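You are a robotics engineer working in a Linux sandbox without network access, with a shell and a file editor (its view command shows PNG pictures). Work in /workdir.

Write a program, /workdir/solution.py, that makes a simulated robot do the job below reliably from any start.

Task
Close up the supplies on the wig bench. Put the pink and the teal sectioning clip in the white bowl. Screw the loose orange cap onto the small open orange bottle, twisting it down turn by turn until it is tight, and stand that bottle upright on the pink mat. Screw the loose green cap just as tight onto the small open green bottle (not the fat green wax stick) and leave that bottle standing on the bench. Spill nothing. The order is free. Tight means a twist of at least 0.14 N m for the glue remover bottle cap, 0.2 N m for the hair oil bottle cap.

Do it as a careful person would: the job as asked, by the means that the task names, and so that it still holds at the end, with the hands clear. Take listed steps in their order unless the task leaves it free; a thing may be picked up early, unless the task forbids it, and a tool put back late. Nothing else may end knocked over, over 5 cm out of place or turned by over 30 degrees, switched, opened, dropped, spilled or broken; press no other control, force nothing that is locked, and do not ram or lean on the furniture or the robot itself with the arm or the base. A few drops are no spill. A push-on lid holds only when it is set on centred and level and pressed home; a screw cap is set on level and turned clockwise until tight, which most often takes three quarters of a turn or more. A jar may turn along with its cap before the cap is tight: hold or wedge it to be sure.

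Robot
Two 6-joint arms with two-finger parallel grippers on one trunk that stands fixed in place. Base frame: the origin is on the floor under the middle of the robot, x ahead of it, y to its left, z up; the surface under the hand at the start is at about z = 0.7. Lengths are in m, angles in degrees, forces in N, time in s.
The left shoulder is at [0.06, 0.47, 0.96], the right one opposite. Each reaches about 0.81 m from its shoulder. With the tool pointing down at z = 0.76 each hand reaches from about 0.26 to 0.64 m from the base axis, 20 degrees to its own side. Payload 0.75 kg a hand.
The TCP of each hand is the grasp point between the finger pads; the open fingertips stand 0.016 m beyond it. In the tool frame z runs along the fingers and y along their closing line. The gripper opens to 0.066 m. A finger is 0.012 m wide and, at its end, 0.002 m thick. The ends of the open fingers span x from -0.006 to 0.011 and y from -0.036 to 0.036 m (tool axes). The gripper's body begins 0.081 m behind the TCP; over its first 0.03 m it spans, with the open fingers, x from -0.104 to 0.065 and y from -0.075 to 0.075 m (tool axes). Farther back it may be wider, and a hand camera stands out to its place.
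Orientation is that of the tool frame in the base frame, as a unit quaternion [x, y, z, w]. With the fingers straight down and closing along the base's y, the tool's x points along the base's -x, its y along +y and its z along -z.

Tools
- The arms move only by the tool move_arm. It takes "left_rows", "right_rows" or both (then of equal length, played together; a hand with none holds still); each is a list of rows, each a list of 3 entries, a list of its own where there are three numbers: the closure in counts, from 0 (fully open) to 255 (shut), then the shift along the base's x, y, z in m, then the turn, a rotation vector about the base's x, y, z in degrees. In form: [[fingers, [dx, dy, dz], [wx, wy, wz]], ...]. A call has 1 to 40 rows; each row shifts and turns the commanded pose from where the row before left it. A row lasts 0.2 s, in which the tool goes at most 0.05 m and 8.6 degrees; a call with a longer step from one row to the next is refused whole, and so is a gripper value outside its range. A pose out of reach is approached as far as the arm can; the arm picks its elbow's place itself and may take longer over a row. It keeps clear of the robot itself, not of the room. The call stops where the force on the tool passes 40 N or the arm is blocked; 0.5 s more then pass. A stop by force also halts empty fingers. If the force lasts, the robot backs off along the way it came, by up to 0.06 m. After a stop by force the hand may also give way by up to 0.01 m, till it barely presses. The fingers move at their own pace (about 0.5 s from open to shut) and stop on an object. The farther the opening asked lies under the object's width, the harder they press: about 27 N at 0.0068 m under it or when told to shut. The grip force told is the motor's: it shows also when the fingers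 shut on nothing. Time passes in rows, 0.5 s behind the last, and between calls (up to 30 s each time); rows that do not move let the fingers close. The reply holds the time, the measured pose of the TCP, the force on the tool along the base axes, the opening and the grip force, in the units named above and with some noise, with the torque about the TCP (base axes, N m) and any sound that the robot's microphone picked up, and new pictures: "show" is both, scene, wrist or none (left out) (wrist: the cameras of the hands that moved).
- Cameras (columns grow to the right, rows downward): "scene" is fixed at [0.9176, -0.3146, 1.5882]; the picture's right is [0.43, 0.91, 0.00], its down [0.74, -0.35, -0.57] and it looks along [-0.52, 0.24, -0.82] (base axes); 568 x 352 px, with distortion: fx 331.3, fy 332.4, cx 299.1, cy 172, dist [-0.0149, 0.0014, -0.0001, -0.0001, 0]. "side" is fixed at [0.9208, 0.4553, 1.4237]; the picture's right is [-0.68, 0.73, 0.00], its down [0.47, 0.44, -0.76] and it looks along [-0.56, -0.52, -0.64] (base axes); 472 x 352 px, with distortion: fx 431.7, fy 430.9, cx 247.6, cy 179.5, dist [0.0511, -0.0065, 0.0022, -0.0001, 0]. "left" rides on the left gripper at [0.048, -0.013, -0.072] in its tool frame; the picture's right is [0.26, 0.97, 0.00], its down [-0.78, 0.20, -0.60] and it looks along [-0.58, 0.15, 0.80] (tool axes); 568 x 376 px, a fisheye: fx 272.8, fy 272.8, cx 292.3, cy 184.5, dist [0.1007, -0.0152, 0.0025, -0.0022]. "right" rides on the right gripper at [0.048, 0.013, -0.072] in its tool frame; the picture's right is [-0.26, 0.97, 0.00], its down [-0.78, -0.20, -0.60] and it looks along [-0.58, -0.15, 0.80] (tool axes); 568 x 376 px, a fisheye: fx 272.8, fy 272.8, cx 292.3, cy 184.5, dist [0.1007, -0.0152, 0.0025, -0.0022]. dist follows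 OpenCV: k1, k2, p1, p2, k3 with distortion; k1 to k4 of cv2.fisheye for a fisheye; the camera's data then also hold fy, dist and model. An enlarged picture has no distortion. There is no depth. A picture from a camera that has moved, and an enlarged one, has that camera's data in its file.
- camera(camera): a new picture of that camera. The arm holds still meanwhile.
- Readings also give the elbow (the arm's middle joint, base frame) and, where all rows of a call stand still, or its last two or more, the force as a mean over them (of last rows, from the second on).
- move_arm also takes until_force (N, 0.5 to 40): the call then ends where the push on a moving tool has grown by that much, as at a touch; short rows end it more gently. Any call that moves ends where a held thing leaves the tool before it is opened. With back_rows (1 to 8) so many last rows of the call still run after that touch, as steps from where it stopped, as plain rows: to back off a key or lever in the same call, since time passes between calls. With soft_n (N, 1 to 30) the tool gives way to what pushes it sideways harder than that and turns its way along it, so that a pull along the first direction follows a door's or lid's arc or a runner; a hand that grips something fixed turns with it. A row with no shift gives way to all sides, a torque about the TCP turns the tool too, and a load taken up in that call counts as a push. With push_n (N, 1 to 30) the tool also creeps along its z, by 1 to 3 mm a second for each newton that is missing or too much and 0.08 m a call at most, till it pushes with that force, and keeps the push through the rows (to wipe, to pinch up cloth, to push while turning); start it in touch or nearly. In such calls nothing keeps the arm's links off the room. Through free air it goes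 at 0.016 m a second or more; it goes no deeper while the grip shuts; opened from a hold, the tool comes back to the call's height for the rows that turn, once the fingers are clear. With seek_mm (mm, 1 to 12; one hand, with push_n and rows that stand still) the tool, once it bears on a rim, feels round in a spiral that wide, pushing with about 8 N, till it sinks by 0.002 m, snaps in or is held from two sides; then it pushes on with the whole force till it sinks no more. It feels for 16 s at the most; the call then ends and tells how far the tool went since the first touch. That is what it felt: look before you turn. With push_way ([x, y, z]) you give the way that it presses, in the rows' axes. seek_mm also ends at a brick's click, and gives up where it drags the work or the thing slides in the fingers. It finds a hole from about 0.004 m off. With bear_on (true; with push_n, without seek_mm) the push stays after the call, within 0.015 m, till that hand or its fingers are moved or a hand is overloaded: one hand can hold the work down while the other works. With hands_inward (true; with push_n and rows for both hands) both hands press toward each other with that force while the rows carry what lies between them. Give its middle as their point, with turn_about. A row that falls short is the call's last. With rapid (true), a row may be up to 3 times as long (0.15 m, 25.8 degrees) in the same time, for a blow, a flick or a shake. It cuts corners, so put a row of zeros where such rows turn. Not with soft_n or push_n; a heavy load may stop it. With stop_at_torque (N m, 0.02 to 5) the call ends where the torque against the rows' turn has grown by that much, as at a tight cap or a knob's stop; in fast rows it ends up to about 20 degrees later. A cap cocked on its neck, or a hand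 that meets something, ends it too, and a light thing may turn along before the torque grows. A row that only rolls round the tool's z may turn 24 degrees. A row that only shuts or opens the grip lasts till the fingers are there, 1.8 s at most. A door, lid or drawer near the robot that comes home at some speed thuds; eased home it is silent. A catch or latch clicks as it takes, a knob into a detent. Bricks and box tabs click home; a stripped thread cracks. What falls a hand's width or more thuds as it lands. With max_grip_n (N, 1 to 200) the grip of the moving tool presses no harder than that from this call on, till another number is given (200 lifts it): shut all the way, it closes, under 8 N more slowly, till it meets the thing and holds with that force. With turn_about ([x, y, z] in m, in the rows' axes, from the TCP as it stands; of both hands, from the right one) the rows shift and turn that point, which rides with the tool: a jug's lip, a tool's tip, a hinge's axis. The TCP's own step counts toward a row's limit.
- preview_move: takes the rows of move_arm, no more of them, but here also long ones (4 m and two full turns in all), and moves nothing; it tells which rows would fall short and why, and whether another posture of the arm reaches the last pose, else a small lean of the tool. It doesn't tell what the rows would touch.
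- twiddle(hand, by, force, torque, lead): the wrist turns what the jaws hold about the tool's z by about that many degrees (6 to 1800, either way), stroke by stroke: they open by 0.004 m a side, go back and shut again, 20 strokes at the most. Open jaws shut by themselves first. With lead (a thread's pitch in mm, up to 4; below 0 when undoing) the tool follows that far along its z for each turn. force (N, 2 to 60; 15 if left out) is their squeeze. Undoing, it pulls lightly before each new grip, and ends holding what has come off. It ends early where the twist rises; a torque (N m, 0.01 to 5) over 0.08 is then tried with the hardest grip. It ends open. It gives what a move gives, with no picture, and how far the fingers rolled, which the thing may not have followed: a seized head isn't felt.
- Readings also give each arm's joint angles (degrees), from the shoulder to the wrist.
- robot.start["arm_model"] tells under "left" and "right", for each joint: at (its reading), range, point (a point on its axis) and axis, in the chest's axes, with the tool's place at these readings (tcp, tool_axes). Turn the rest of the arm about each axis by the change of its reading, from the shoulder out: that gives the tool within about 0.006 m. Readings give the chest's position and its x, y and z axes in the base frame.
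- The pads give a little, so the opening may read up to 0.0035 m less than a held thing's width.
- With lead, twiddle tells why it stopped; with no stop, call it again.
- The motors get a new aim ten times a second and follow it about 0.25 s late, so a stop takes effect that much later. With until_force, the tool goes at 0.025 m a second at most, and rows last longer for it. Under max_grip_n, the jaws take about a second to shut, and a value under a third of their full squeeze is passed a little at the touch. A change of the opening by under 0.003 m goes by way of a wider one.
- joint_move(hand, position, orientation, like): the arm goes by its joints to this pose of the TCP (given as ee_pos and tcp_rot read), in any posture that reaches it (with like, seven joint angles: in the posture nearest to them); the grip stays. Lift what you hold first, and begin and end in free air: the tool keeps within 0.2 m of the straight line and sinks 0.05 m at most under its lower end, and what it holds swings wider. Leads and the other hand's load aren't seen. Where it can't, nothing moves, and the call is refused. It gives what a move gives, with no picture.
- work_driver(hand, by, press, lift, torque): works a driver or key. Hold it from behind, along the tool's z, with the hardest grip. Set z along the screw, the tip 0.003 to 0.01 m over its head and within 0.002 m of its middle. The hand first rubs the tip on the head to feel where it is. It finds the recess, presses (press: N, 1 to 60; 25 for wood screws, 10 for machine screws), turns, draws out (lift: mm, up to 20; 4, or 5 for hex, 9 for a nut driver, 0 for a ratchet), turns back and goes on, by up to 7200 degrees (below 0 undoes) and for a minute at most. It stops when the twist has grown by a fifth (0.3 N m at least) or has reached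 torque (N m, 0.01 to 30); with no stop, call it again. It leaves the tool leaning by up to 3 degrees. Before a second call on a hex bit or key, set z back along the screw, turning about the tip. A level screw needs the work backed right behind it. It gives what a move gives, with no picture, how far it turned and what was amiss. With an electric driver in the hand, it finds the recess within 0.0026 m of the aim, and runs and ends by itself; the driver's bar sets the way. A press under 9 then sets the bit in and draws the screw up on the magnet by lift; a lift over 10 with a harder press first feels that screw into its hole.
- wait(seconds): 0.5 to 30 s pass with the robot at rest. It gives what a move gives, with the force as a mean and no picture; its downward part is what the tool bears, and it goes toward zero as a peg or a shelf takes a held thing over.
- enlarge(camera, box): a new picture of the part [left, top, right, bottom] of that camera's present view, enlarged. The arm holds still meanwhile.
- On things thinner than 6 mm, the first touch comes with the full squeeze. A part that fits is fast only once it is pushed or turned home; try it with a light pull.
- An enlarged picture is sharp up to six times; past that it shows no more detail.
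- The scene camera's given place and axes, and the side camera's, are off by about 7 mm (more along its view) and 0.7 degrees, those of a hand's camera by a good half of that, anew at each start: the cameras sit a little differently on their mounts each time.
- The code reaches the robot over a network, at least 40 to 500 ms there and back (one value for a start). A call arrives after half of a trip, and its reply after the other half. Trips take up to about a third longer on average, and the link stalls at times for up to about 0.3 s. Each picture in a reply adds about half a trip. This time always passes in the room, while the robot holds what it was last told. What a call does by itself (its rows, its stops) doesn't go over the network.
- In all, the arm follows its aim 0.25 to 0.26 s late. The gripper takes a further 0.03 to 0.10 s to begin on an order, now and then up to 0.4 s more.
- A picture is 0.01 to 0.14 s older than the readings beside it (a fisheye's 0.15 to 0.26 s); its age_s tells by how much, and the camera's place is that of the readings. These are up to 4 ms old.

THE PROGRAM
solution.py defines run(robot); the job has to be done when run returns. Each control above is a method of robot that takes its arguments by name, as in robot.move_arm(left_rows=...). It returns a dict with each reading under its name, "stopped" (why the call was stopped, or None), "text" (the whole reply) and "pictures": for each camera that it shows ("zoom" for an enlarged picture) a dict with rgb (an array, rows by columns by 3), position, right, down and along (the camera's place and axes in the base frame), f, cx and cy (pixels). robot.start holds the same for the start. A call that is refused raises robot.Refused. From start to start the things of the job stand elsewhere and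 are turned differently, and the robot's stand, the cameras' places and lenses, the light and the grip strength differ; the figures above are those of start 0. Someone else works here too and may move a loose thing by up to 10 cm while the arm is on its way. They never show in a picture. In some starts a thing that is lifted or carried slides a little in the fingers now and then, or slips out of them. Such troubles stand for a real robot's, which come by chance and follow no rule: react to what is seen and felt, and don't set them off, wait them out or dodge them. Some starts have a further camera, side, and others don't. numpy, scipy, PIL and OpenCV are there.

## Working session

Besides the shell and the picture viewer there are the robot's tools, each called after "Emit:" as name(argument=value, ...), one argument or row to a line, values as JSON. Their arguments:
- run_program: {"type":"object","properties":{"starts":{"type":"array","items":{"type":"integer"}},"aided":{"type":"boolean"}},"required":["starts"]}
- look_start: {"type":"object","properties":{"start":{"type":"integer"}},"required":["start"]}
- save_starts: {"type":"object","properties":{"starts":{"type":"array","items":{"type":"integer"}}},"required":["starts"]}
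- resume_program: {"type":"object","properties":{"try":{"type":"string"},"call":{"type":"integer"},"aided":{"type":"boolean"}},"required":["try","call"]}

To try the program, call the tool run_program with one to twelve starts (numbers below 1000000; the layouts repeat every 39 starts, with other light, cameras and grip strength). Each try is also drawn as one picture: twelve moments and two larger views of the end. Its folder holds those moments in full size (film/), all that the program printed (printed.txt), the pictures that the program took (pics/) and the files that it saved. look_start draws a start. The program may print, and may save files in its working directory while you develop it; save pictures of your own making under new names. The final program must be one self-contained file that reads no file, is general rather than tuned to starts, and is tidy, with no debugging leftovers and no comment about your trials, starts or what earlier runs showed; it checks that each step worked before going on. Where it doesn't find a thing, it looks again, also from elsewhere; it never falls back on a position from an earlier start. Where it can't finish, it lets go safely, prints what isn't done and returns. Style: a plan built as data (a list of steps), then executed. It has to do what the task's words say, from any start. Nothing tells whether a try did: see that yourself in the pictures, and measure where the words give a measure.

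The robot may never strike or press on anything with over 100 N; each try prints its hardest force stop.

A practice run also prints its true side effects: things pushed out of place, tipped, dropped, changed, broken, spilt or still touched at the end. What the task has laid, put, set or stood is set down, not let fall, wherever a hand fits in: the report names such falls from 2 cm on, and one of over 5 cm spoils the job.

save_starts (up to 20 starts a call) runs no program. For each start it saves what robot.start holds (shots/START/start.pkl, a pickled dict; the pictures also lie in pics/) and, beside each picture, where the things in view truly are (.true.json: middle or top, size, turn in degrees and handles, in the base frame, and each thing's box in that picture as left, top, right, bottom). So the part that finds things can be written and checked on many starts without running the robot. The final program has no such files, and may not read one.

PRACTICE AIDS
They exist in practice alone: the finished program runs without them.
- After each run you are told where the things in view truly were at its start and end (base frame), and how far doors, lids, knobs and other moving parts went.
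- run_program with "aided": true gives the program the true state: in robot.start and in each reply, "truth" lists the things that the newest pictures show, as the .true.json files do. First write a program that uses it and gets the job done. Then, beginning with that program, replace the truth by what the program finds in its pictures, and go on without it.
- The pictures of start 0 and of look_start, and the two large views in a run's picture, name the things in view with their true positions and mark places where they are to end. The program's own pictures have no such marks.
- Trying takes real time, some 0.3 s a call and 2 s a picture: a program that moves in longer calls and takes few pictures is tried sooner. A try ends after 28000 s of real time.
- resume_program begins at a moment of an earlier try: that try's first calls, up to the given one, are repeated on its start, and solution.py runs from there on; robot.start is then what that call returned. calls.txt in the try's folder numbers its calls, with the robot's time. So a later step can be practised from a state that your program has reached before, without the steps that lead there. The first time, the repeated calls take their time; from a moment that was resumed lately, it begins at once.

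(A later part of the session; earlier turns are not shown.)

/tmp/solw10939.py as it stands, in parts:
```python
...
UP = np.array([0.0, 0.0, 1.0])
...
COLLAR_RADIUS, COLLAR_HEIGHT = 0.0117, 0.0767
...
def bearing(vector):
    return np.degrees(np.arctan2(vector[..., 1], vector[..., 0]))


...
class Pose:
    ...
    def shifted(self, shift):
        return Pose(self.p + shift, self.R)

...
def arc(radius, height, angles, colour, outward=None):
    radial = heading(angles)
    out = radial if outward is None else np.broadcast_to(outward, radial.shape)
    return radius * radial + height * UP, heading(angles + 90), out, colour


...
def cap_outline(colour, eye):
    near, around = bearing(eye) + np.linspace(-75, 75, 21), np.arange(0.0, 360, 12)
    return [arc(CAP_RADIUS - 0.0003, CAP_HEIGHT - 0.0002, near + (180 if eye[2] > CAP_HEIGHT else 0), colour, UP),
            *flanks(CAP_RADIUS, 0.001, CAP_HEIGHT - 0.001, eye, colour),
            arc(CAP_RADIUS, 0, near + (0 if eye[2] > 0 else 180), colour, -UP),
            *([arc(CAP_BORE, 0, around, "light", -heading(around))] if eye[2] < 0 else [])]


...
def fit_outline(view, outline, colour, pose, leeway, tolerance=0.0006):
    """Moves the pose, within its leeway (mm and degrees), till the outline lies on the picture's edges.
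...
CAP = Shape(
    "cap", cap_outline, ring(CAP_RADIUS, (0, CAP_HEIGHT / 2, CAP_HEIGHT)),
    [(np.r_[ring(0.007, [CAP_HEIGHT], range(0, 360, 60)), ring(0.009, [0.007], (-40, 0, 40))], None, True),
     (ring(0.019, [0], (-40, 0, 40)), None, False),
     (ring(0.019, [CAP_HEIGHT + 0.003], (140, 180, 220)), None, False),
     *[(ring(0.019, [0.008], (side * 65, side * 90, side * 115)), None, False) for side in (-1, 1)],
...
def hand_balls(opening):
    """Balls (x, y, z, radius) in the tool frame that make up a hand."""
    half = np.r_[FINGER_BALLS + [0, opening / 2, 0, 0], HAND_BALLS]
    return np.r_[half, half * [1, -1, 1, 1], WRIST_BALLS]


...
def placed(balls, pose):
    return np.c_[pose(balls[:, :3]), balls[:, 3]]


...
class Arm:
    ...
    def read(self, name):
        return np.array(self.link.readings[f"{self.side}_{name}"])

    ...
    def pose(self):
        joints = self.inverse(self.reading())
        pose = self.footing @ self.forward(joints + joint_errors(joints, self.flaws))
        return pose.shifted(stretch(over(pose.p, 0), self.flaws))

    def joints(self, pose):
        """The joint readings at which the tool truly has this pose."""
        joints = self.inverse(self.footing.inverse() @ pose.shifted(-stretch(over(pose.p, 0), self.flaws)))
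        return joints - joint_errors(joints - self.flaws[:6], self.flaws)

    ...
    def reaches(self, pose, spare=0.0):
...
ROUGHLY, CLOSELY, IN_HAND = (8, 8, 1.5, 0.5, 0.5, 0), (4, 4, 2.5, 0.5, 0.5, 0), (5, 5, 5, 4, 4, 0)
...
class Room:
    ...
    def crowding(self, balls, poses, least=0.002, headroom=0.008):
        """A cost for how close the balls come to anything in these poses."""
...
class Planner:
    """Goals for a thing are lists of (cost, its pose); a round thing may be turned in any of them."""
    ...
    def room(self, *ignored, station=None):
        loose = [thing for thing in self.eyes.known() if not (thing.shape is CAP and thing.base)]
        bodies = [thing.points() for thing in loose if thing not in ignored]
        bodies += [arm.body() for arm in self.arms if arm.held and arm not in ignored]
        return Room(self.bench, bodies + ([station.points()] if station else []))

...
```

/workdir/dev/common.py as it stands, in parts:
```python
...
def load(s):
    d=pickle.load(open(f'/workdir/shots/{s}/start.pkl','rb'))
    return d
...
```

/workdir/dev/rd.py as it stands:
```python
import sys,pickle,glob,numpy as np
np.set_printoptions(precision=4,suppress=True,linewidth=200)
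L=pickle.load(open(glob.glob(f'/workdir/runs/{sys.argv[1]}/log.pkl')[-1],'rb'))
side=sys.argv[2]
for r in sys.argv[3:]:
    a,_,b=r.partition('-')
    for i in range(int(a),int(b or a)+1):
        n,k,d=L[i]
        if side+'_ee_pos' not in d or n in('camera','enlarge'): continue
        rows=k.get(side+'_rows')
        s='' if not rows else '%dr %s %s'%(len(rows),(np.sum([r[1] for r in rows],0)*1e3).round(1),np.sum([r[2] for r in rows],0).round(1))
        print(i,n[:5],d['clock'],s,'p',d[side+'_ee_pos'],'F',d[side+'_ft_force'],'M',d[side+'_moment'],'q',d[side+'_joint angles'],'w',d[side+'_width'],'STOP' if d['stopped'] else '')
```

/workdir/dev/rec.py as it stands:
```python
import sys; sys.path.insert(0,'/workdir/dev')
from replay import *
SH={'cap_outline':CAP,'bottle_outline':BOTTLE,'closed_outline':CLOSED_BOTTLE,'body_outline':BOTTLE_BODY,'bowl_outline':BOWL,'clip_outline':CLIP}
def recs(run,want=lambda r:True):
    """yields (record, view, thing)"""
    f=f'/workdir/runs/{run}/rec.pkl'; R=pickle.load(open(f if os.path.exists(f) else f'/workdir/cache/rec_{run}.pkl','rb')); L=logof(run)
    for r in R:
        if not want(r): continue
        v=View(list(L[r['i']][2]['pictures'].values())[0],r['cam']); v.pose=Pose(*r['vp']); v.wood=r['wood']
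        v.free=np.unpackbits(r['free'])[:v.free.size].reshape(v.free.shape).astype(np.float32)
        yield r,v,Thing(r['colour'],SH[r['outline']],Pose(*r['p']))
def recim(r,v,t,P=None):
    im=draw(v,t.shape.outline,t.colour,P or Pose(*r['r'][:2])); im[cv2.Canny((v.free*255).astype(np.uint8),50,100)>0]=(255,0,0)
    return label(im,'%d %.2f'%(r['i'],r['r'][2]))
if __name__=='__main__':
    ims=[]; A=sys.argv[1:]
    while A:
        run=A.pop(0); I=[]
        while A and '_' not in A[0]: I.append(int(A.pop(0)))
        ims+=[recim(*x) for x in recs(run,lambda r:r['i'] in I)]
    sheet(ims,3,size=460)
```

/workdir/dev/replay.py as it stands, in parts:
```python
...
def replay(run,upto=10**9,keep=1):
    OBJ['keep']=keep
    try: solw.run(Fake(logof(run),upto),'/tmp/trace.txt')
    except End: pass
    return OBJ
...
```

View /workdir/view/a.png

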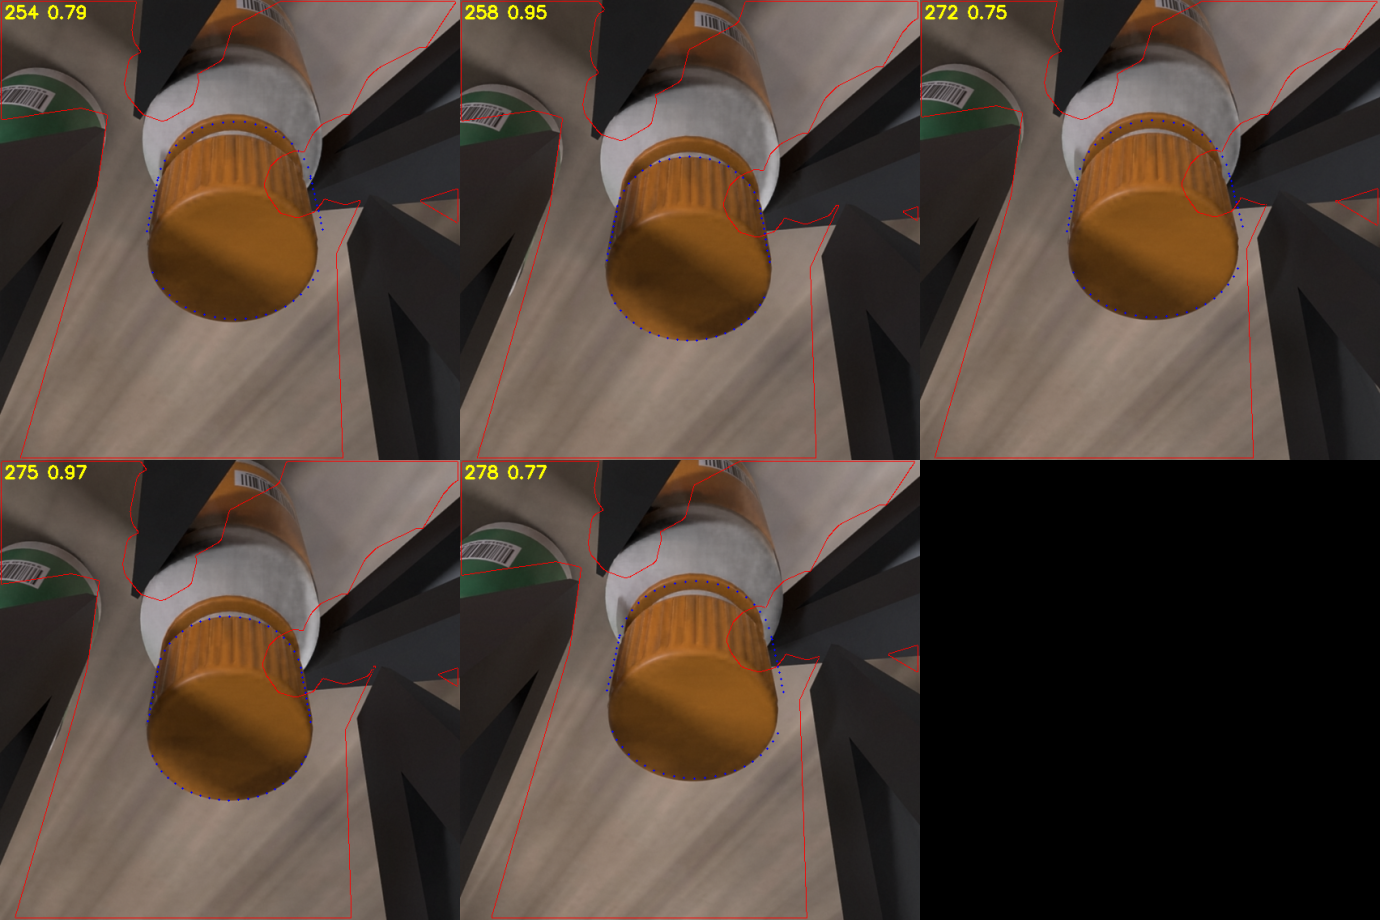

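```bash
cd /workdir && cat > dev/seated.py <<'E'
import sys,glob; sys.path.insert(0,'/workdir/dev')
from rec import *
def mk(h,both):
    def o(c,e):
        return cap_outline(c,e)[:4 if both else 3]+[arc(COLLAR_RADIUS,COLLAR_HEIGHT-h,bearing(e)+np.linspace(-60,60,17),c,-UP)]
    return o
O=[cap_outline,mk(.0823,0),mk(.0823,1),mk(.083,0)]
res=[]
for run in sorted(os.path.basename(p) for p in glob.glob('/workdir/runs/03[45]_start*')):
    for r,v,t in recs(run,lambda r:r['outline']=='cap_outline' and .775<r['p'][0][2]<.795 and r['vp'][0][2]>.83):
        row=[]
        for o in O:
            p,s=fit_outline(v,o,t.colour,t.pose,CLOSELY,CAP.tolerance)
            row.append([*(p.p*1e3),s])
        res.append((run,r['i'],t.colour,v.pose.p[2]-t.pose.p[2],t.pose.p[2]*1e3,np.array(row)))
pickle.dump(res,open('/tmp/seated.pkl','wb'))
E
python dev/seated.py; cat > /tmp/s.py <<'E'
import pickle,numpy as np,itertools
R=pickle.load(open('/tmp/seated.pkl','rb'))
A=[]
for k,g in itertools.groupby(R,lambda r:(r[0],r[2])):
    g=[r for r in g if r[3]<.11]; X=np.array([r[5] for r in g]); X[:,:,2]-=np.array([r[4] for r in g])[:,None]
    print(k[0][-3:],k[1][0],' | '.join(' '.join('%2.0f'%z for z in X[:9,j,2]).ljust(27)+' %.2f'%X[:,j,3].min() for j in range(3)))
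    A.append(np.c_[X[:,:,:3].std(0),X[:,:,3].mean(0),X[-1,:,2]-X[0,:,2]])
print(np.mean(A,0).round(2))
E
python /tmp/s.py
```

```text
151 o  2  3  0 -1                 0.79 |  0  0 -2 -4                 0.98 |  0  0 -2 -4                 0.80
151 g  1  1  1 -0 -2              0.73 | -2 -2 -2 -3 -5              0.81 | -2 -2 -2 -3 -5              0.68
156 o  2  2  1 -1                 0.88 | -1 -0 -2 -4                 1.00 | -0 -0 -2 -3                 0.83
156 g  3  3  1 -1                 0.73 | -0 -0 -2 -4                 0.79 | -0 -0 -2 -4                 0.65
157 o  2  3  1  1 -0              0.84 |  0  0 -1 -2 -3              0.96 |  1  0 -1 -1 -3              0.82
157 g  2  2  1 -1                 0.85 | -0 -0 -2 -4                 0.93 | -0 -0 -2 -4                 0.78
158 o  2  3  1  1  0  0           0.86 | -0 -0 -2 -2 -3 -3           0.98 |  0  0 -2 -2 -2 -3           0.83
158 g -3 -3  3  3  1  2  0        0.65 |  0  0 -6  0 -2 -2 -3        0.82 |  1  0  0  0 -1 -1 -3        0.73
160 o  1  1  1  1  0 -2           0.82 | -1 -1 -1 -1 -2 -5           1.00 | -1 -1 -1 -1 -2 -4           0.82
160 g  3  3  2 -0 -0              0.84 |  0  1 -0 -3 -3              1.00 |  1  1 -1 -2 -3              0.82
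175 o -4 -4 -4 -0  1 -1 -0 -3 -3  0.74 | -1 -1 -1 -3 -3 -3 -3 -6 -6  0.95 | -1 -1 -1 -3 -2 -3 -3 -6 -5  0.84
175 g  3  2  0  0  1 -2           0.74 |  1 -1 -3 -3 -2 -5           0.82 |  1 -0 -2 -2 -1 -4           0.67
161 o  1  1 -0 -1                 0.93 | -2 -1 -3 -4                 0.95 | -1 -1 -2 -3                 0.82
161 g  2  2  2  1 -3 -1           0.65 | -1 -1 -1 -2 -6 -4           0.80 | -1 -1 -1 -2 -6 -4           0.65
163 o  1  1 -0 -0  0 -3 -1 -2     0.90 | -1 -1 -3 -3 -2 -6 -3 -4     1.00 | -1 -1 -2 -2 -2 -5 -3 -4     0.88
163 g -2 -3 -0  0 -2 -1           0.98 |  0 -1 -3 -2 -4 -4           0.98 |  0 -1 -2 -2 -4 -4           0.79
164 o  2  2  2  2  1 -1  0 -1     0.82 | -0 -1 -0 -1 -2 -4 -3 -4     1.00 | -0 -1 -0 -1 -2 -3 -2 -3     0.79
164 g  2  2  1 -1                 0.92 | -1 -1 -2 -4                 1.00 | -1 -1 -2 -4                 0.82
165 o -3 -3 -3 -3 -0 -0  0 -2 -1  0.88 | -1 -1 -1 -1 -3 -3 -2 -4 -3  0.92 | -1 -1 -1 -1 -3 -3 -2 -4 -3  0.79
165 g -2 -3  1  1  1 -1 -1        0.68 |  0 -0 -2 -2 -1 -3 -4        0.81 |  0 -2 -2 -2 -1 -3 -4        0.68
166 o -1 -3 -3 -2 -0 -2           0.80 | -1 -1 -2 -3 -2 -4           0.94 | -2 -2 -2 -3 -2 -4           0.81
166 g -4 -3 -4 -3 -1 -2 -3        0.82 | -2 -2 -2 -3 -3 -4 -6        0.94 | -2 -2 -3 -3 -3 -4 -5        0.82
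167 o  0  2 -0 -1                 0.86 | -3 -1 -3 -5                 0.98 | -2 -1 -3 -4                 0.81
167 g -2  0 -3 -2 -1 -0 -1  0 -1  0.78 |  0 -2 -1  0 -2 -3 -3 -3 -4  0.90 | -1 -3 -2 -1 -2 -3 -3 -2 -4  0.74
168 o -0 -0 -0 -1  1  2           0.92 |  2  2  2  0 -1 -1           0.92 |  2  0  1  0 -1 -1           0.78
168 g -1 -1 -1 -2  1  2           0.76 |  2  1  1 -0 -2 -1           0.80 |  1  1  0 -1 -2 -2           0.72
170 o  3  3  2  1  0  0           0.82 |  1  1 -1 -2 -3 -3           1.00 |  1  1 -1 -2 -2 -2           0.83
170 g -1  3 -1  3  3  2  0  0     0.82 |  1  0  1  0  1 -1 -3 -3     1.00 |  0  0  0  0  0 -1 -3 -3     0.81
172 o  2  2  1  0                 0.81 |  1  1 -0 -2                 1.00 |  1  1 -0 -2                 0.86
172 g  2  3  1 -0                 0.84 |  1  1 -1 -2                 1.00 |  1  1 -0 -2                 0.85
173 o -2  2 -2  1 -2  2 -2  1  1  0.72 |  0 -0  0 -0  0  0 -0 -1 -1  0.96 |  0 -0 -0 -0  0 -0 -0 -1 -1  0.79
173 g -1 -1 -1 -2  0  1           0.80 |  2  1  1 -0 -2 -2           0.82 |  1  1  1 -0 -2 -2           0.66
174 o  2  1  1  1 -0              0.74 | -0 -0 -1 -2 -3              0.98 | -1 -0 -2 -2 -3              0.82
174 g  4 -1 -2  2  3  1  1  1     0.74 |  1  1  1 -1 -0 -2 -2 -3     0.82 |  2  1  0 -1 -0 -2 -2 -3     0.67
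176 o  0  0  1 -2 -3              0.82 | -2 -2 -2 -4 -5              0.96 | -2 -2 -2 -4 -5              0.83
176 g -4 -4 -4 -1 -0 -2           0.72 | -2 -2 -2 -3 -3 -5           0.82 | -2 -2 -2 -3 -3 -4           0.72
[[ 3.83  3.13  1.32  0.88 -1.37]
 [ 3.62  2.76  1.47  0.96 -3.61]
 [ 3.63  2.75  1.28  0.82 -3.22]
 [ 3.62  2.72  1.45  0.96 -3.61]]
```

```bash
cd /workdir && grep -B40 -A3 -m1 XX runs/035_start164/trace.txt | grep -v '  grip' | cut -c1-520 | tail -32; grep -A200 -m1 XX runs/035_start164/trace.txt | grep -E "feel|cap_over|station|transfer orange cap" | cut -c1-400 | head
```

```text
172    > carry right [[0 (0.4508 -0.0608 0.7957 y-53 t0)]] [orange bottle]
172     route right (0.4511 -0.0603 0.8353 y61 l24) -> [(0.6390 -0.2696 0.8448 y19 l24) (0.5450 -0.1650 0.8448 y40 l24) (0.4511 -0.0603 0.8448 y61 l24) (0.4511 -0.0603 0.8353 y61 l24)]  
178     fit (0.4492 -0.0602 0.8132 y61 t0) [6] -> [(0.4499 -0.0600 0.8130 y61 t1) 1] right orange cap  
178     check_load right -> None  
181    settle (0.4513 -0.0613 0.8320 y61 l24) 0.003 -> None right e[ 1.1 -1.8 -1.1] 0.5 
182    fit (0.4515 -0.0617 0.7012 y-54 t0) [6] -> [(0.4521 -0.0619 0.7020 y-54 t0) 0.857] left orange bottle  
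182    fit (0.4524 -0.0634 0.8091 y61 t0) [6] -> [(0.4501 -0.0709 0.8123 y61 t1) 0.834] left orange cap  
182    cap_over left orange cap -> (0.0058 -0.0074 0.1102 y115 t2)  
184    settle (0.4548 -0.0539 0.8297 y61 l24) 0.003 -> None right e[-0.4 -1.4  1.2] 0.1 
185    fit (0.4515 -0.0618 0.7012 y-54 t0) [6] -> [(0.4521 -0.0621 0.7020 y-54 t0) 0.893] left orange bottle  
185    fit (0.4511 -0.0631 0.8114 y61 t0) [6] -> [(0.4522 -0.0637 0.8126 y61 t2) 0.842] left orange cap  
185    cap_over left orange cap -> (0.0012 -0.0014 0.1105 y115 t2)  
198    feel (-6.4 0.4 0.1) (-2.8 1.8 -0.3) (0.4 -4.0 0.1) (0.6 -3.1 -0.5) (0.3 -2.8 -0.2) (1.1 -2.2 -0.3) (1.9 -3.9 -0.1) (3.5 -3.0 -0.2) (5.5 -3.3 -0.1) (6.7 -2.7 -0.3) (6.5 -2.9 -0.0) (7.4 -2.9 -0.3) (8.5 -3.5 -0.1)
202    settle (0.4555 -0.0527 0.8292 y61 l24) 0.003 -> None right e[0.4 0.7 1.9] 0.3 
203    fit (0.4520 -0.0612 0.7010 y-54 t0) [6] -> [(0.4525 -0.0614 0.7018 y-54 t0) 0.862] left orange bottle  
203    fit (0.4526 -0.0603 0.8120 y61 t0) [6] -> [(0.4540 -0.0601 0.8128 y61 t2) 0.838] left orange cap  
203    cap_over left orange cap -> (-0.0004 0.0014 0.1110 y115 t2)  
216    feel (-7.5 -0.0 4.0) (-4.2 3.0 -0.0) (-0.6 -2.9 -0.1) (1.1 -1.2 -0.4) (1.8 -3.2 -0.0) (3.0 -1.7 -0.1) (3.8 -6.0 0.0) (6.0 -2.7 -0.3) (7.9 -4.1 0.2) (7.7 -1.9 -0.1) (7.4 -1.8 -0.1) (7.2 -0.1 -0.2) (11.8 -6.1 -0.3)
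218    settle (0.4556 -0.0530 0.8289 y61 l24) 0.003 -> None right e[ 0.6 -0.3 -0.8] 0.3 
219    fit (0.4523 -0.0610 0.7009 y-54 t0) [6] -> [(0.4529 -0.0613 0.7019 y-54 t0) 0.912] left orange bottle  
219    fit (0.4531 -0.0611 0.8090 y61 t0) [6] -> [(0.4542 -0.0614 0.8100 y61 t2) 0.822] left orange cap  
219    cap_over left orange cap -> (0.0004 0.0004 0.1081 y115 t2)  
233    feel (-4.3 1.1 2.1) (-2.6 2.4 0.2) (-0.2 -4.6 0.2) (0.9 -3.3 -0.1) (-0.7 -3.2 0.1) (0.9 0.6 0.1) (2.4 -2.6 -0.0) (4.0 -2.1 -0.3) (5.7 -4.3 0.0) (7.2 -3.1 -0.1) (7.3 -4.9 -0.2) (8.7 -2.7 -0.2) (7.1 -2.7 -0.4) (9.0 1.9 -0.2)
235    settle (0.4550 -0.0537 0.8289 y61 l24) 0.003 -> None right e[-0.4 -2.7  0.4] 0.3 
236    fit (0.4514 -0.0617 0.7009 y-54 t0) [6] -> [(0.4522 -0.0622 0.7021 y-54 t0) 0.916] left orange bottle  
236    fit (0.4511 -0.0643 0.8103 y61 t0) [6] -> [(0.4520 -0.0650 0.8113 y61 t2) 0.829] left orange cap  
236    cap_over left orange cap -> (0.0018 -0.0025 0.1092 y115 t2)  
249    feel (-2.8 0.1 5.8) (-3.2 5.8 -0.1) (-1.6 -6.1 0.4) (1.0 -1.6 -0.2) (0.3 -5.8 0.1) (2.5 1.5 -0.4) (1.8 -6.3 0.1) (3.9 0.7 -0.3) (2.9 -5.6 -0.2) (6.1 4.2 -0.1) (6.0 -4.2 -0.2) (7.7 6.6 -0.2) (7.9 -7.6 -0.0)
249    XX seat right left orange cap the orange cap does not sink onto the neck
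249  > start_over
249   > put right [1006]
249    > carry right [1006]
286   station orange bottle orange cap 1.74 (0.4362 -0.0218 0.7000 y-53 t0) holder left 2s
286   station orange bottle orange cap green bottle 1.74 (0.4362 -0.0218 0.7000 y-53 t0) holder left 3s
337    transfer orange cap [[0 (0.4392 -0.0257 0.7953 y-52 t0)]] [right] [orange bottle] -> [right (0.4182 -0.1359 0.7000 y43 t0) (0.0009 0.0000 0.0194 y0 l12)]  
361    cap_over left orange cap -> (0.0043 -0.0060 0.1108 y132 t1)  
364    cap_over left orange cap -> (0.0015 0.0011 0.1106 y132 t1)  
373    feel (-6.0 -0.3 2.9) (-4.6 3.8 -1.4) (-2.9 2.9 -1.6) (-3.7 4.2 -1.2) (-2.9 0.1 -1.5) (-1.9 2.1 -1.0) (0.6 -0.6 -1.2) (0.0 1.6 -7.2) (0.7 1.4 -10.9)
499    cap_over left orange cap -> (0.0001 -0.0003 0.0791 y0 t1)  
568   station green bottle green cap 2.14 (0.4242 -0.0697 0.7000 y-46 t0) holder left 3s
```

```bash
cd /workdir && python dev/rec.py 035_start164 178 182 219 364; python dev/rd.py 035_start164 left 219-233 | cut -c1-110;  python dev/rd.py 035_start164 right 219-233 | cut -c1-200 | sed 's/M \[[^]]*\]//'
```

```text
220 move_ 358.0  p [0.4629, -0.0493, 0.7548] F [1.5, 0.8, 1.6] M [0.03, -0.08, 0.0] q [52.5, 62.9, 0.0, 83.2, 
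221 move_ 360.6  p [0.463, -0.0491, 0.7547] F [-0.3, 1.2, 0.9] M [-0.25, -0.18, 0.0] q [52.5, 62.9, 0.0, 83.2,
222 move_ 363.0  p [0.463, -0.0492, 0.7548] F [-0.1, -0.2, 0.9] M [-0.03, -0.08, 0.0] q [52.5, 62.9, 0.0, 83.2
223 move_ 366.0  p [0.4631, -0.049, 0.7546] F [-1.5, 1.7, 2.4] M [0.03, -0.05, 0.0] q [52.5, 62.9, 0.0, 83.2, 
224 move_ 368.4  p [0.4623, -0.0498, 0.7547] F [-0.2, -0.1, 1.4] M [0.02, -0.18, 0.02] q [52.6, 62.9, 0.0, 83.
225 move_ 371.2  p [0.4623, -0.0497, 0.7547] F [-0.1, 0.9, 1.6] M [0.01, -0.1, -0.06] q [52.6, 62.9, 0.0, 83.2
226 move_ 373.6  p [0.4625, -0.0497, 0.7547] F [1.3, 0.8, 1.1] M [-0.01, -0.16, -0.06] q [52.6, 62.9, 0.0, 83.
227 move_ 376.6  p [0.4628, -0.0493, 0.7545] F [-0.4, 1.6, 1.6] M [-0.07, -0.15, 0.1] q [52.5, 62.9, 0.0, 83.2
228 move_ 379.0  p [0.4627, -0.0495, 0.7547] F [-0.4, 0.4, 2.1] M [-0.06, -0.09, 0.03] q [52.6, 62.9, 0.0, 83.
229 move_ 382.0  p [0.4629, -0.0489, 0.7546] F [-1.3, 2.4, 1.7] M [-0.03, 0.02, 0.01] q [52.5, 62.9, 0.0, 83.2
230 move_ 384.4  p [0.4624, -0.0493, 0.7547] F [-0.9, 0.4, 2.3] M [-0.05, -0.12, 0.07] q [52.6, 62.9, 0.0, 83.
231 move_ 387.4  p [0.4627, -0.049, 0.7546] F [-0.2, 1.3, 2.3] M [-0.09, -0.1, 0.08] q [52.5, 62.9, 0.0, 83.2,
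232 move_ 389.7  p [0.4621, -0.0499, 0.7546] F [-0.5, -0.4, 1.2] M [0.07, -0.18, 0.08] q [52.6, 62.9, 0.0, 83.
233 move_ 392.6  p [0.4623, -0.0498, 0.7547] F [-0.3, 1.6, -0.5] M [-0.05, -0.15, -0.06] q [52.6, 62.9, 0.0, 8
220 move_ 358.0 4r [ -7.6  -6.6 -27.4] [-1.1  1.1  0. ] p [0.4585, -0.0622, 0.8156] F [1.0, 0.8, 4.9]  q [42.3, 39.6, 0.0, 81.8, 16.1, 37.0, -29.7] w 0.0224 
221 move_ 360.6 7r [-4.8  2.5 -8.2] [-0.5  0.1 -0.2] p [0.4586, -0.0603, 0.8137] F [-2.4, -4.4, 10.7]  q [42.6, 39.8, 0.0, 81.9, 15.5, 36.2, -29.0] w 0.0224 
222 move_ 363.0 7r [13.1 -4.5  5.8] [ 0.6 -0.4 -0.1] p [0.4652, -0.0634, 0.8137] F [-11.7, -7.3, 5.1]  q [41.9, 40.2, 0.0, 81.1, 15.5, 36.6, -29.3] w 0.0224 
223 move_ 366.0 10r [-12.9   5.7  -7.8] [-0.6  0.4  0.1] p [0.465, -0.0619, 0.8133] F [13.4, 6.5, 10.3]  q [42.2, 40.2, 0.0, 81.3, 14.8, 35.9, -28.1] w 0.0224 
224 move_ 368.4 7r [ 8.2 -8.5 -0.4] [-0.1  0.3 -0.1] p [0.4639, -0.0627, 0.8135] F [-9.9, -6.3, 8.0]  q [42.1, 40.2, 0.0, 81.1, 15.4, 36.6, -28.9] w 0.0224 
225 move_ 371.2 9r [-7.8 10.8  0.4] [ 0.1 -0.3  0.1] p [0.4623, -0.0591, 0.8135] F [-4.5, -7.5, 10.2]  q [42.6, 40.3, 0.0, 81.1, 14.9, 36.2, -27.9] w 0.0224 
226 move_ 373.6 7r [13.8 -5.2  5.8] [ 0.6 -0.4 -0.1] p [0.4656, -0.0602, 0.8135] F [-14.1, -9.6, 6.9]  q [42.1, 40.6, 0.0, 80.3, 15.6, 36.8, -29.0] w 0.0224 
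227 move_ 376.6 9r [-12.5   6.7  -5.7] [-0.6  0.4  0.1] p [0.4663, -0.0588, 0.8132] F [4.6, -1.8, 9.7]  q [42.4, 40.7, 0.0, 80.4, 14.7, 36.2, -27.8] w 0.0224 
228 move_ 379.0 7r [14.1 -5.5  5.8] [ 0.6 -0.5 -0.1] p [0.4691, -0.0589, 0.8136] F [-14.3, -10.5, 5.4]  q [41.9, 41.3, 0.0, 79.0, 15.6, 37.7, -29.4] w 0.0224 
229 move_ 382.0 10r [-12.8   7.   -5.8] [-0.6  0.4  0.1] p [0.4692, -0.0573, 0.8134] F [14.9, 6.5, 11.1]  q [42.2, 41.1, 0.0, 79.6, 14.8, 36.3, -28.0] w 0.0224 
230 move_ 384.4 7r [13.8 -5.3  5.8] [ 0.6 -0.5 -0.1] p [0.4706, -0.0582, 0.8133] F [-10.7, -8.2, 5.3]  q [41.9, 41.5, 0.0, 78.6, 15.3, 37.7, -29.0] w 0.0224 
231 move_ 387.4 10r [-12.5   6.7  -5.8] [-0.6  0.4  0.1] p [0.4699, -0.0559, 0.8133] F [3.4, -2.2, 8.7]  q [42.3, 41.5, 0.0, 78.7, 14.8, 37.1, -28.1] w 0.0224 
232 move_ 389.7 7r [  7.  -11.5  -3.4] [-0.5  0.7 -0.1] p [0.469, -0.057, 0.8132] F [-0.7, 2.2, 10.2]  q [42.0, 41.4, 0.0, 78.9, 15.9, 37.4, -29.0] w 0.0224 
233 move_ 392.6 9r [-2.5 16.3  9.1] [ 0.9 -1.1  0.2] p [0.4668, -0.0523, 0.8133] F [-10.0, -12.4, 7.3]  q [42.7, 41.7, 0.0, 78.2, 14.7, 37.7, -28.0] w 0.0224 
```

View /workdir/view/a.png

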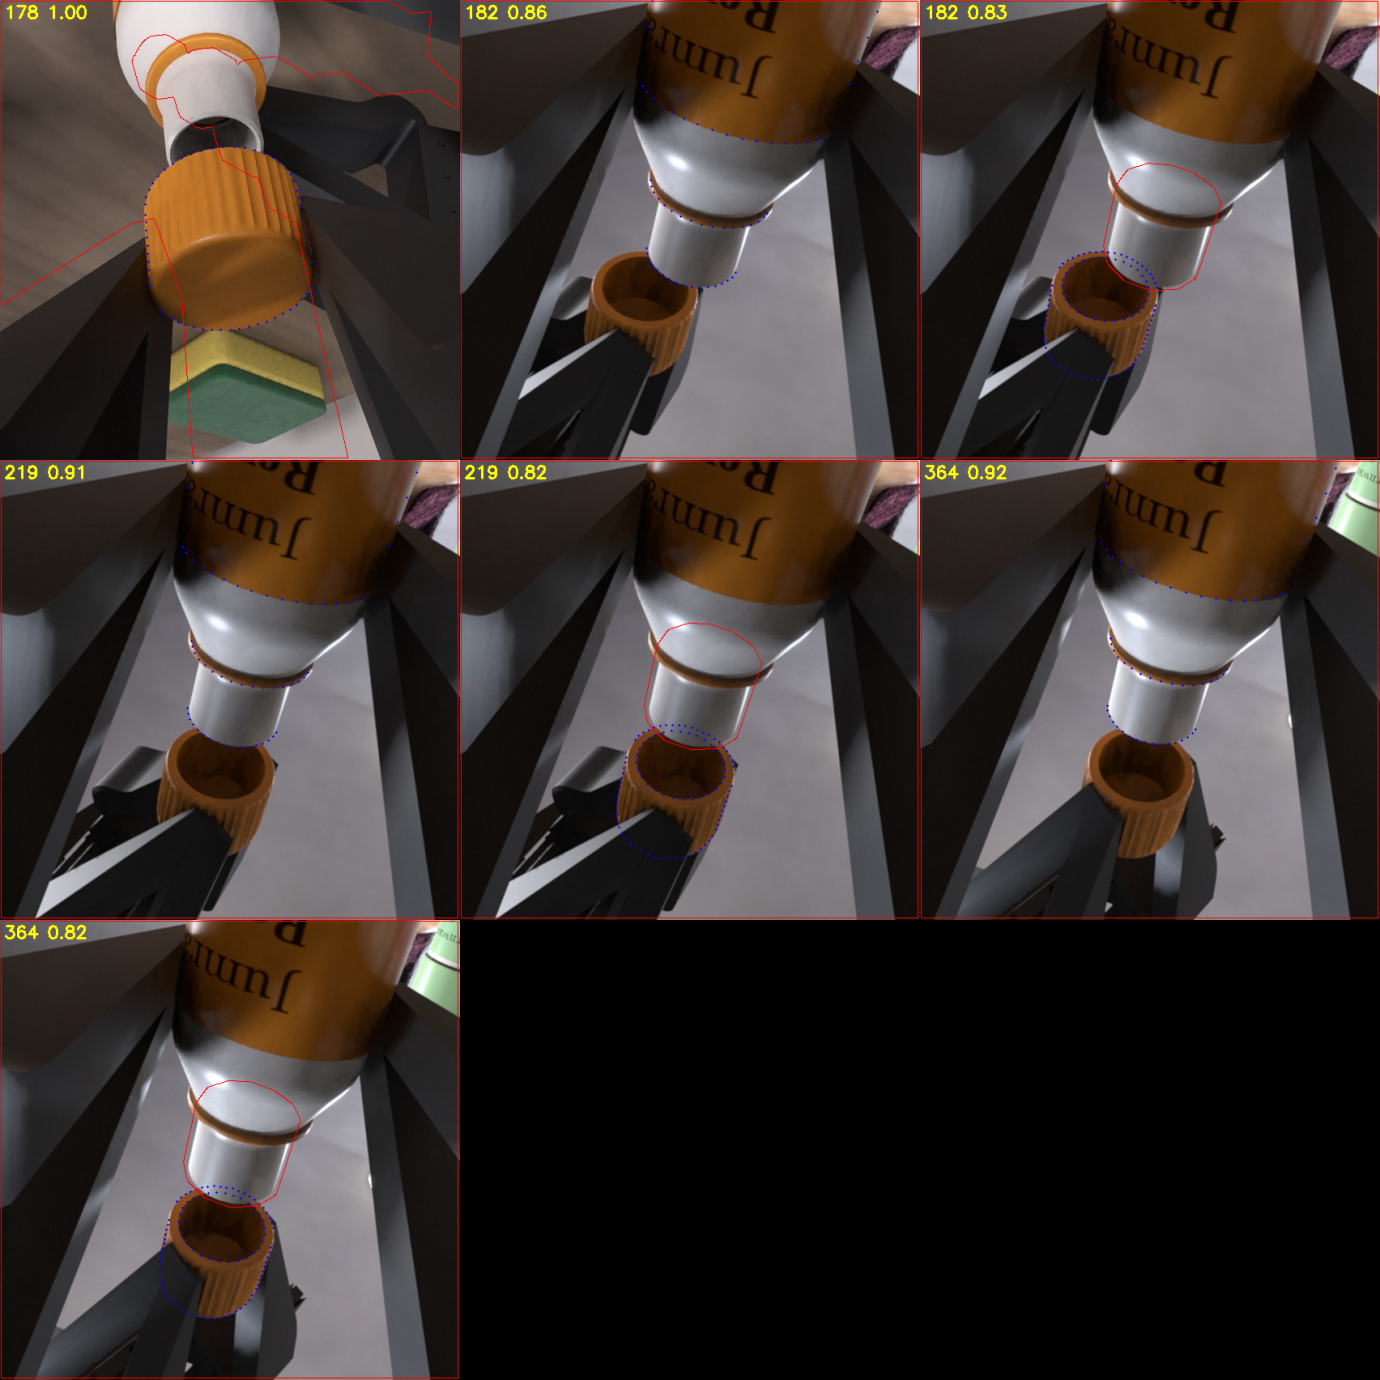

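```bash
cd /workdir && for f in runs/03[2-5]_start*/trace.txt; do awk '/> seat/{if(n)printf "%d",n; n=0} / feel /{n++} END{printf "%d ",n}' $f; done; echo; awk '/> untangle teal/{p=1} /> screw_on/{p=0} p' runs/035_start176/trace.txt | grep -v -E '  grip| view | fit |settle|uncreep|shows_inside' | cut -c1-230
```

```text
11 11 11 11 12 11 11 11 12 11 11 11 11 11 13 11 11 11 11 11 11 11 41 11 11 11 12 411 21 11 12 11 22 11 11 11 11 
70  > untangle teal clip
77   cord_in -> <116>  
77   drawing teal clip <116> -> [right (0.0230 0.0000 0.0178 y0 l0) (0.0773 0.0207 0.0000 y30 t0)]  
77   > take right teal clip (0.0230 0.0000 0.0178 y0 l0)
90   > let_stand right
101   cord_in -> <267>  
101  > bring teal clip [19] white bowl
101   transfer teal clip [19] [left right] [pink clip] -> [right (0.3824 -0.1316 0.7000 y29 t0) (-0.0175 0.0000 0.0174 y-180 l-15)]  
101   > take right teal clip (-0.0175 0.0000 0.0174 y-180 l-15)
113   > put right [19] white bowl
113    > carry right [19] [pink clip]
113     XX route right (0.2631 0.0245 0.7891 y45 l-15) the right hand finds no free way
113  > start_over
113   > let_stand right
122   > look_round
131  > untangle teal clip
136   cord_in -> <282>  
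136  > bring teal clip [19] white bowl
136   transfer teal clip [19] [left right] [pink clip] -> [right (0.3844 -0.1297 0.7000 y29 t0) (-0.0175 0.0000 0.0174 y-180 l-15)]  
136   > take right teal clip (-0.0175 0.0000 0.0174 y-180 l-15)
149   > put right [19] white bowl
149    > carry right [19] [pink clip]
149     XX route right (0.2684 0.0236 0.7885 y45 l-15) the right hand finds no free way
149  > start_over
149   > let_stand right
158   > look_round
167  > untangle teal clip
172   cord_in -> <281>  
172  > bring teal clip [19] white bowl
172   transfer teal clip [19] [left right] [pink clip] -> [right (0.3855 -0.1294 0.7000 y29 t0) (-0.0175 0.0000 0.0174 y-180 l-15)]  
172   > take right teal clip (-0.0175 0.0000 0.0174 y-180 l-15)
186   > put right [19] white bowl
186    > carry right [19] [pink clip]
186     XX route right (0.2655 0.0219 0.7881 y45 l-15) the right hand finds no free way
186  > start_over
186   > let_stand right
195   > look_round
204  > untangle teal clip
209   cord_in -> <281>  
209  > bring teal clip [19] white bowl
209   transfer teal clip [19] [left right] [pink clip] -> [right (0.3859 -0.1284 0.7000 y29 t0) (-0.0175 0.0000 0.0174 y-180 l-15)]  
209   > take right teal clip (-0.0175 0.0000 0.0174 y-180 l-15)
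222   > put right [19] white bowl
222    > carry right [19] [pink clip]
222     route right (0.2725 0.0166 0.7881 y31 l-15) -> [(0.3714 -0.1363 0.8429 y-149 l-15) (0.3219 -0.0599 0.8429 y121 l-15) (0.2725 0.0166 0.8429 y31 l-15) (0.2725 0.0166 0.7881 y31 l-15)]  
233    lower right (0.2602 0.0107 0.7360 y-150 t29) -> None at (0.2596 0.0091 0.7327 y-150 t29) F[ -7.6 -17.1   6.7]  
234    still_there right white bowl -> True  
```

```bash
cd /workdir && cat dev/wrap.py | head -70; cat > /tmp/r.py <<'E'
import sys; sys.path.insert(0,'/workdir/dev')
from replay import *
orig=Planner.route
def route(self,arm,end):
    try: return orig(self,arm,end)
    except Trouble:
        start=arm.pose(); print(arm.joints(start).round(),arm.joints(end).round())
        balls=np.r_[hand_balls(arm.read("width")),placed(arm.held.shape.balls,arm.load)]; room=self.room(arm,arm.held)
        for z in np.arange(0,.16,.015):
            print(z.round(3),[(round(room.crowding(balls,[p.shifted(z*UP)],-.005,.03),1),bool(arm.reaches(p.shifted(z*UP),-.004))) for p in (start,end)])
        raise End
Planner.route=route
replay('035_start176',120)
E
python /tmp/r.py
```

```text
# ======== dev logging
import pickle as _pk, time as _time, traceback as _tb
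np.set_printoptions(precision=3, suppress=True, linewidth=200)
LOG=[]; T={}; OBJ={}; _F=[None]; _D=[0]
TN={'white bowl':'tint bowl','pink clip':'pink clip jaw','teal clip':'teal clip jaw','orange bottle':'glue remover bottle','green bottle':'hair oil bottle','orange cap':'glue remover bottle cap','green cap':'hair oil bottle cap'}
def out(*a): _F[0] and print('%d'%(len(LOG)-1),' '*_D[0],*a,file=_F[0],flush=True)
def fmt(x):
    if isinstance(x,Pose):
        z=x.R[:,2]
        if z[2]>.5: return '(%.4f %.4f %.4f y%.0f t%.0f)'%(*x.p,bearing(x.R[:,0]),tilt_of(z))
        return '(%.4f %.4f %.4f y%.0f l%.0f)'%(*x.p,wrap(bearing(x.R[:,1])-90),-np.degrees(np.arcsin(x.R[2,0])))
    if isinstance(x,Arm): return x.side
    if isinstance(x,Thing): return str(x)[4:]
    if isinstance(x,(float,np.floating)): return '%.3g'%x
    if isinstance(x,(list,tuple)): return '['+' '.join(map(fmt,x))+']' if len(x)<6 else '[%d]'%len(x)
    if isinstance(x,np.ndarray): return str(x) if x.size<7 else '<%d>'%len(x)
    if x is None or isinstance(x,(str,int,bool,np.bool_)): return str(x)
    return '_'
def note(d):
    for t in d.get('truth') or []:
        n=t['name']; o=T.get(n); T[n]=t
def tr(th):
    t=T.get(TN[str(th)[4:]]); return 'true %s y%s t%s'%(t['centre'],t.get('yaw'),t.get('tilt')) if t else ''
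_call=Link.call
def _lc(s,name,**k):
    d=_call(s,name,**k); LOG.append((name,k,d)); note(d)
    e=' | '.join(l[:200] for l in d['text'].split('\n') if not l.startswith(('left_','right_','chest','truth','clock','stops so far')) and 'allow a turn' not in l)
    if name not in('camera','enlarge') and (e or d['stopped']): out('!!',name,d['stopped'],e)
    return d
Link.call=_lc
def spy(cls,name,nest=False,tail=None):
    f=getattr(cls,name,None)
    if f is None: return
    def g(s,*a,**k):
        OBJ[cls.__name__]=s; t0=_time.process_time()
        if nest: out('>',name,*map(fmt,a)); _D[0]+=1
        try: r=f(s,*a,**k)
        except Trouble as e:
            if not hasattr(e,'told'): e.told=1; out('XX',name,*map(fmt,a),e)
            raise
        finally: _D[0]-=nest
        dt=_time.process_time()-t0
        if not nest: out(name,*[fmt(x) for x in a if fmt(x)!='_'],'->',fmt(r),tail(s,*a) if tail else '','%.0fs'%dt if dt>2 else '')
        return r
    setattr(cls,name,g)
_reg=Bench.register
def _rg(s,v): r=_reg(s,v); OBJ['share']=r[0]; return r
Bench.register=_rg
spy(Eyes,'view',tail=lambda s,c,*a: '%.2f %s %s'%(OBJ['share'],OBJ.pop('innov',''),'') if c!='scene' else '')
_fa=Arm.found_at
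def _f_(s,p,q):
    e=lambda: s.pose().shifted(stretch(q,s.flaws)*UP).change_to(p).round(1)
    a=e(); _fa(s,p,q); OBJ['innov']='%s > %s s%.1f'%(a,e(),s.flaws[15])
Arm.found_at=_f_
spy(Thing,'fit',tail=lambda s,v,*a: '%s %s '%(v.camera,fmt(s))+tr(s)); spy(Thing,'cord_in'); spy(Thing,'candidates')
spy(Arm,'settle',tail=lambda s,g,*a: '%s e%s %.1f'%(s.side,((s.pose().p-g.p)*1e3).round(1),norm(turn_of(s.pose().R@g.R.T))))
spy(Arm,'grip',tail=lambda s,*a: '%s w%s f%s'%(s.side,s.read('width'),s.read('gripper_force')))
exec(open('/workdir/dev/spies.py').read())
VIEWS={}
_vo=Eyes.view_of
def _v(s,p,c): v=_vo(s,p,c); VIEWS[len(LOG)-1]=v if OBJ.get('keep') else None; return v
Eyes.view_of=_v
_run=run
def run(robot,path='trace.txt'):
    LOG.clear(); T.clear(); VIEWS.clear(); LOG.append(('start',{},robot.start)); note(robot.start); _F[0]=open(path,'w'); _D[0]=0
    try: _run(robot)
    except Exception:
        out(_tb.format_exc()); raise
[  48.   38.  108.  -13.   21. -151.] [65. 61. 44.  6. 92. 18.]
0.0 [(np.float64(0.7), True), (np.float64(0.8), True)]
0.015 [(np.float64(0.3), True), (np.float64(0.0), True)]
0.03 [(np.float64(0.0), True), (np.float64(0.0), True)]
0.045 [(np.float64(0.0), True), (np.float64(0.0), True)]
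0.06 [(np.float64(0.0), True), (np.float64(0.0), True)]
0.075 [(np.float64(0.0), True), (np.float64(0.0), True)]
0.09 [(np.float64(0.0), True), (np.float64(0.0), True)]
0.105 [(np.float64(0.0), True), (np.float64(0.0), True)]
0.12 [(np.float64(0.0), True), (np.float64(0.0), True)]
0.135 [(np.float64(0.0), True), (np.float64(0.0), True)]
0.15 [(np.float64(0.0), True), (np.float64(0.0), True)]
```

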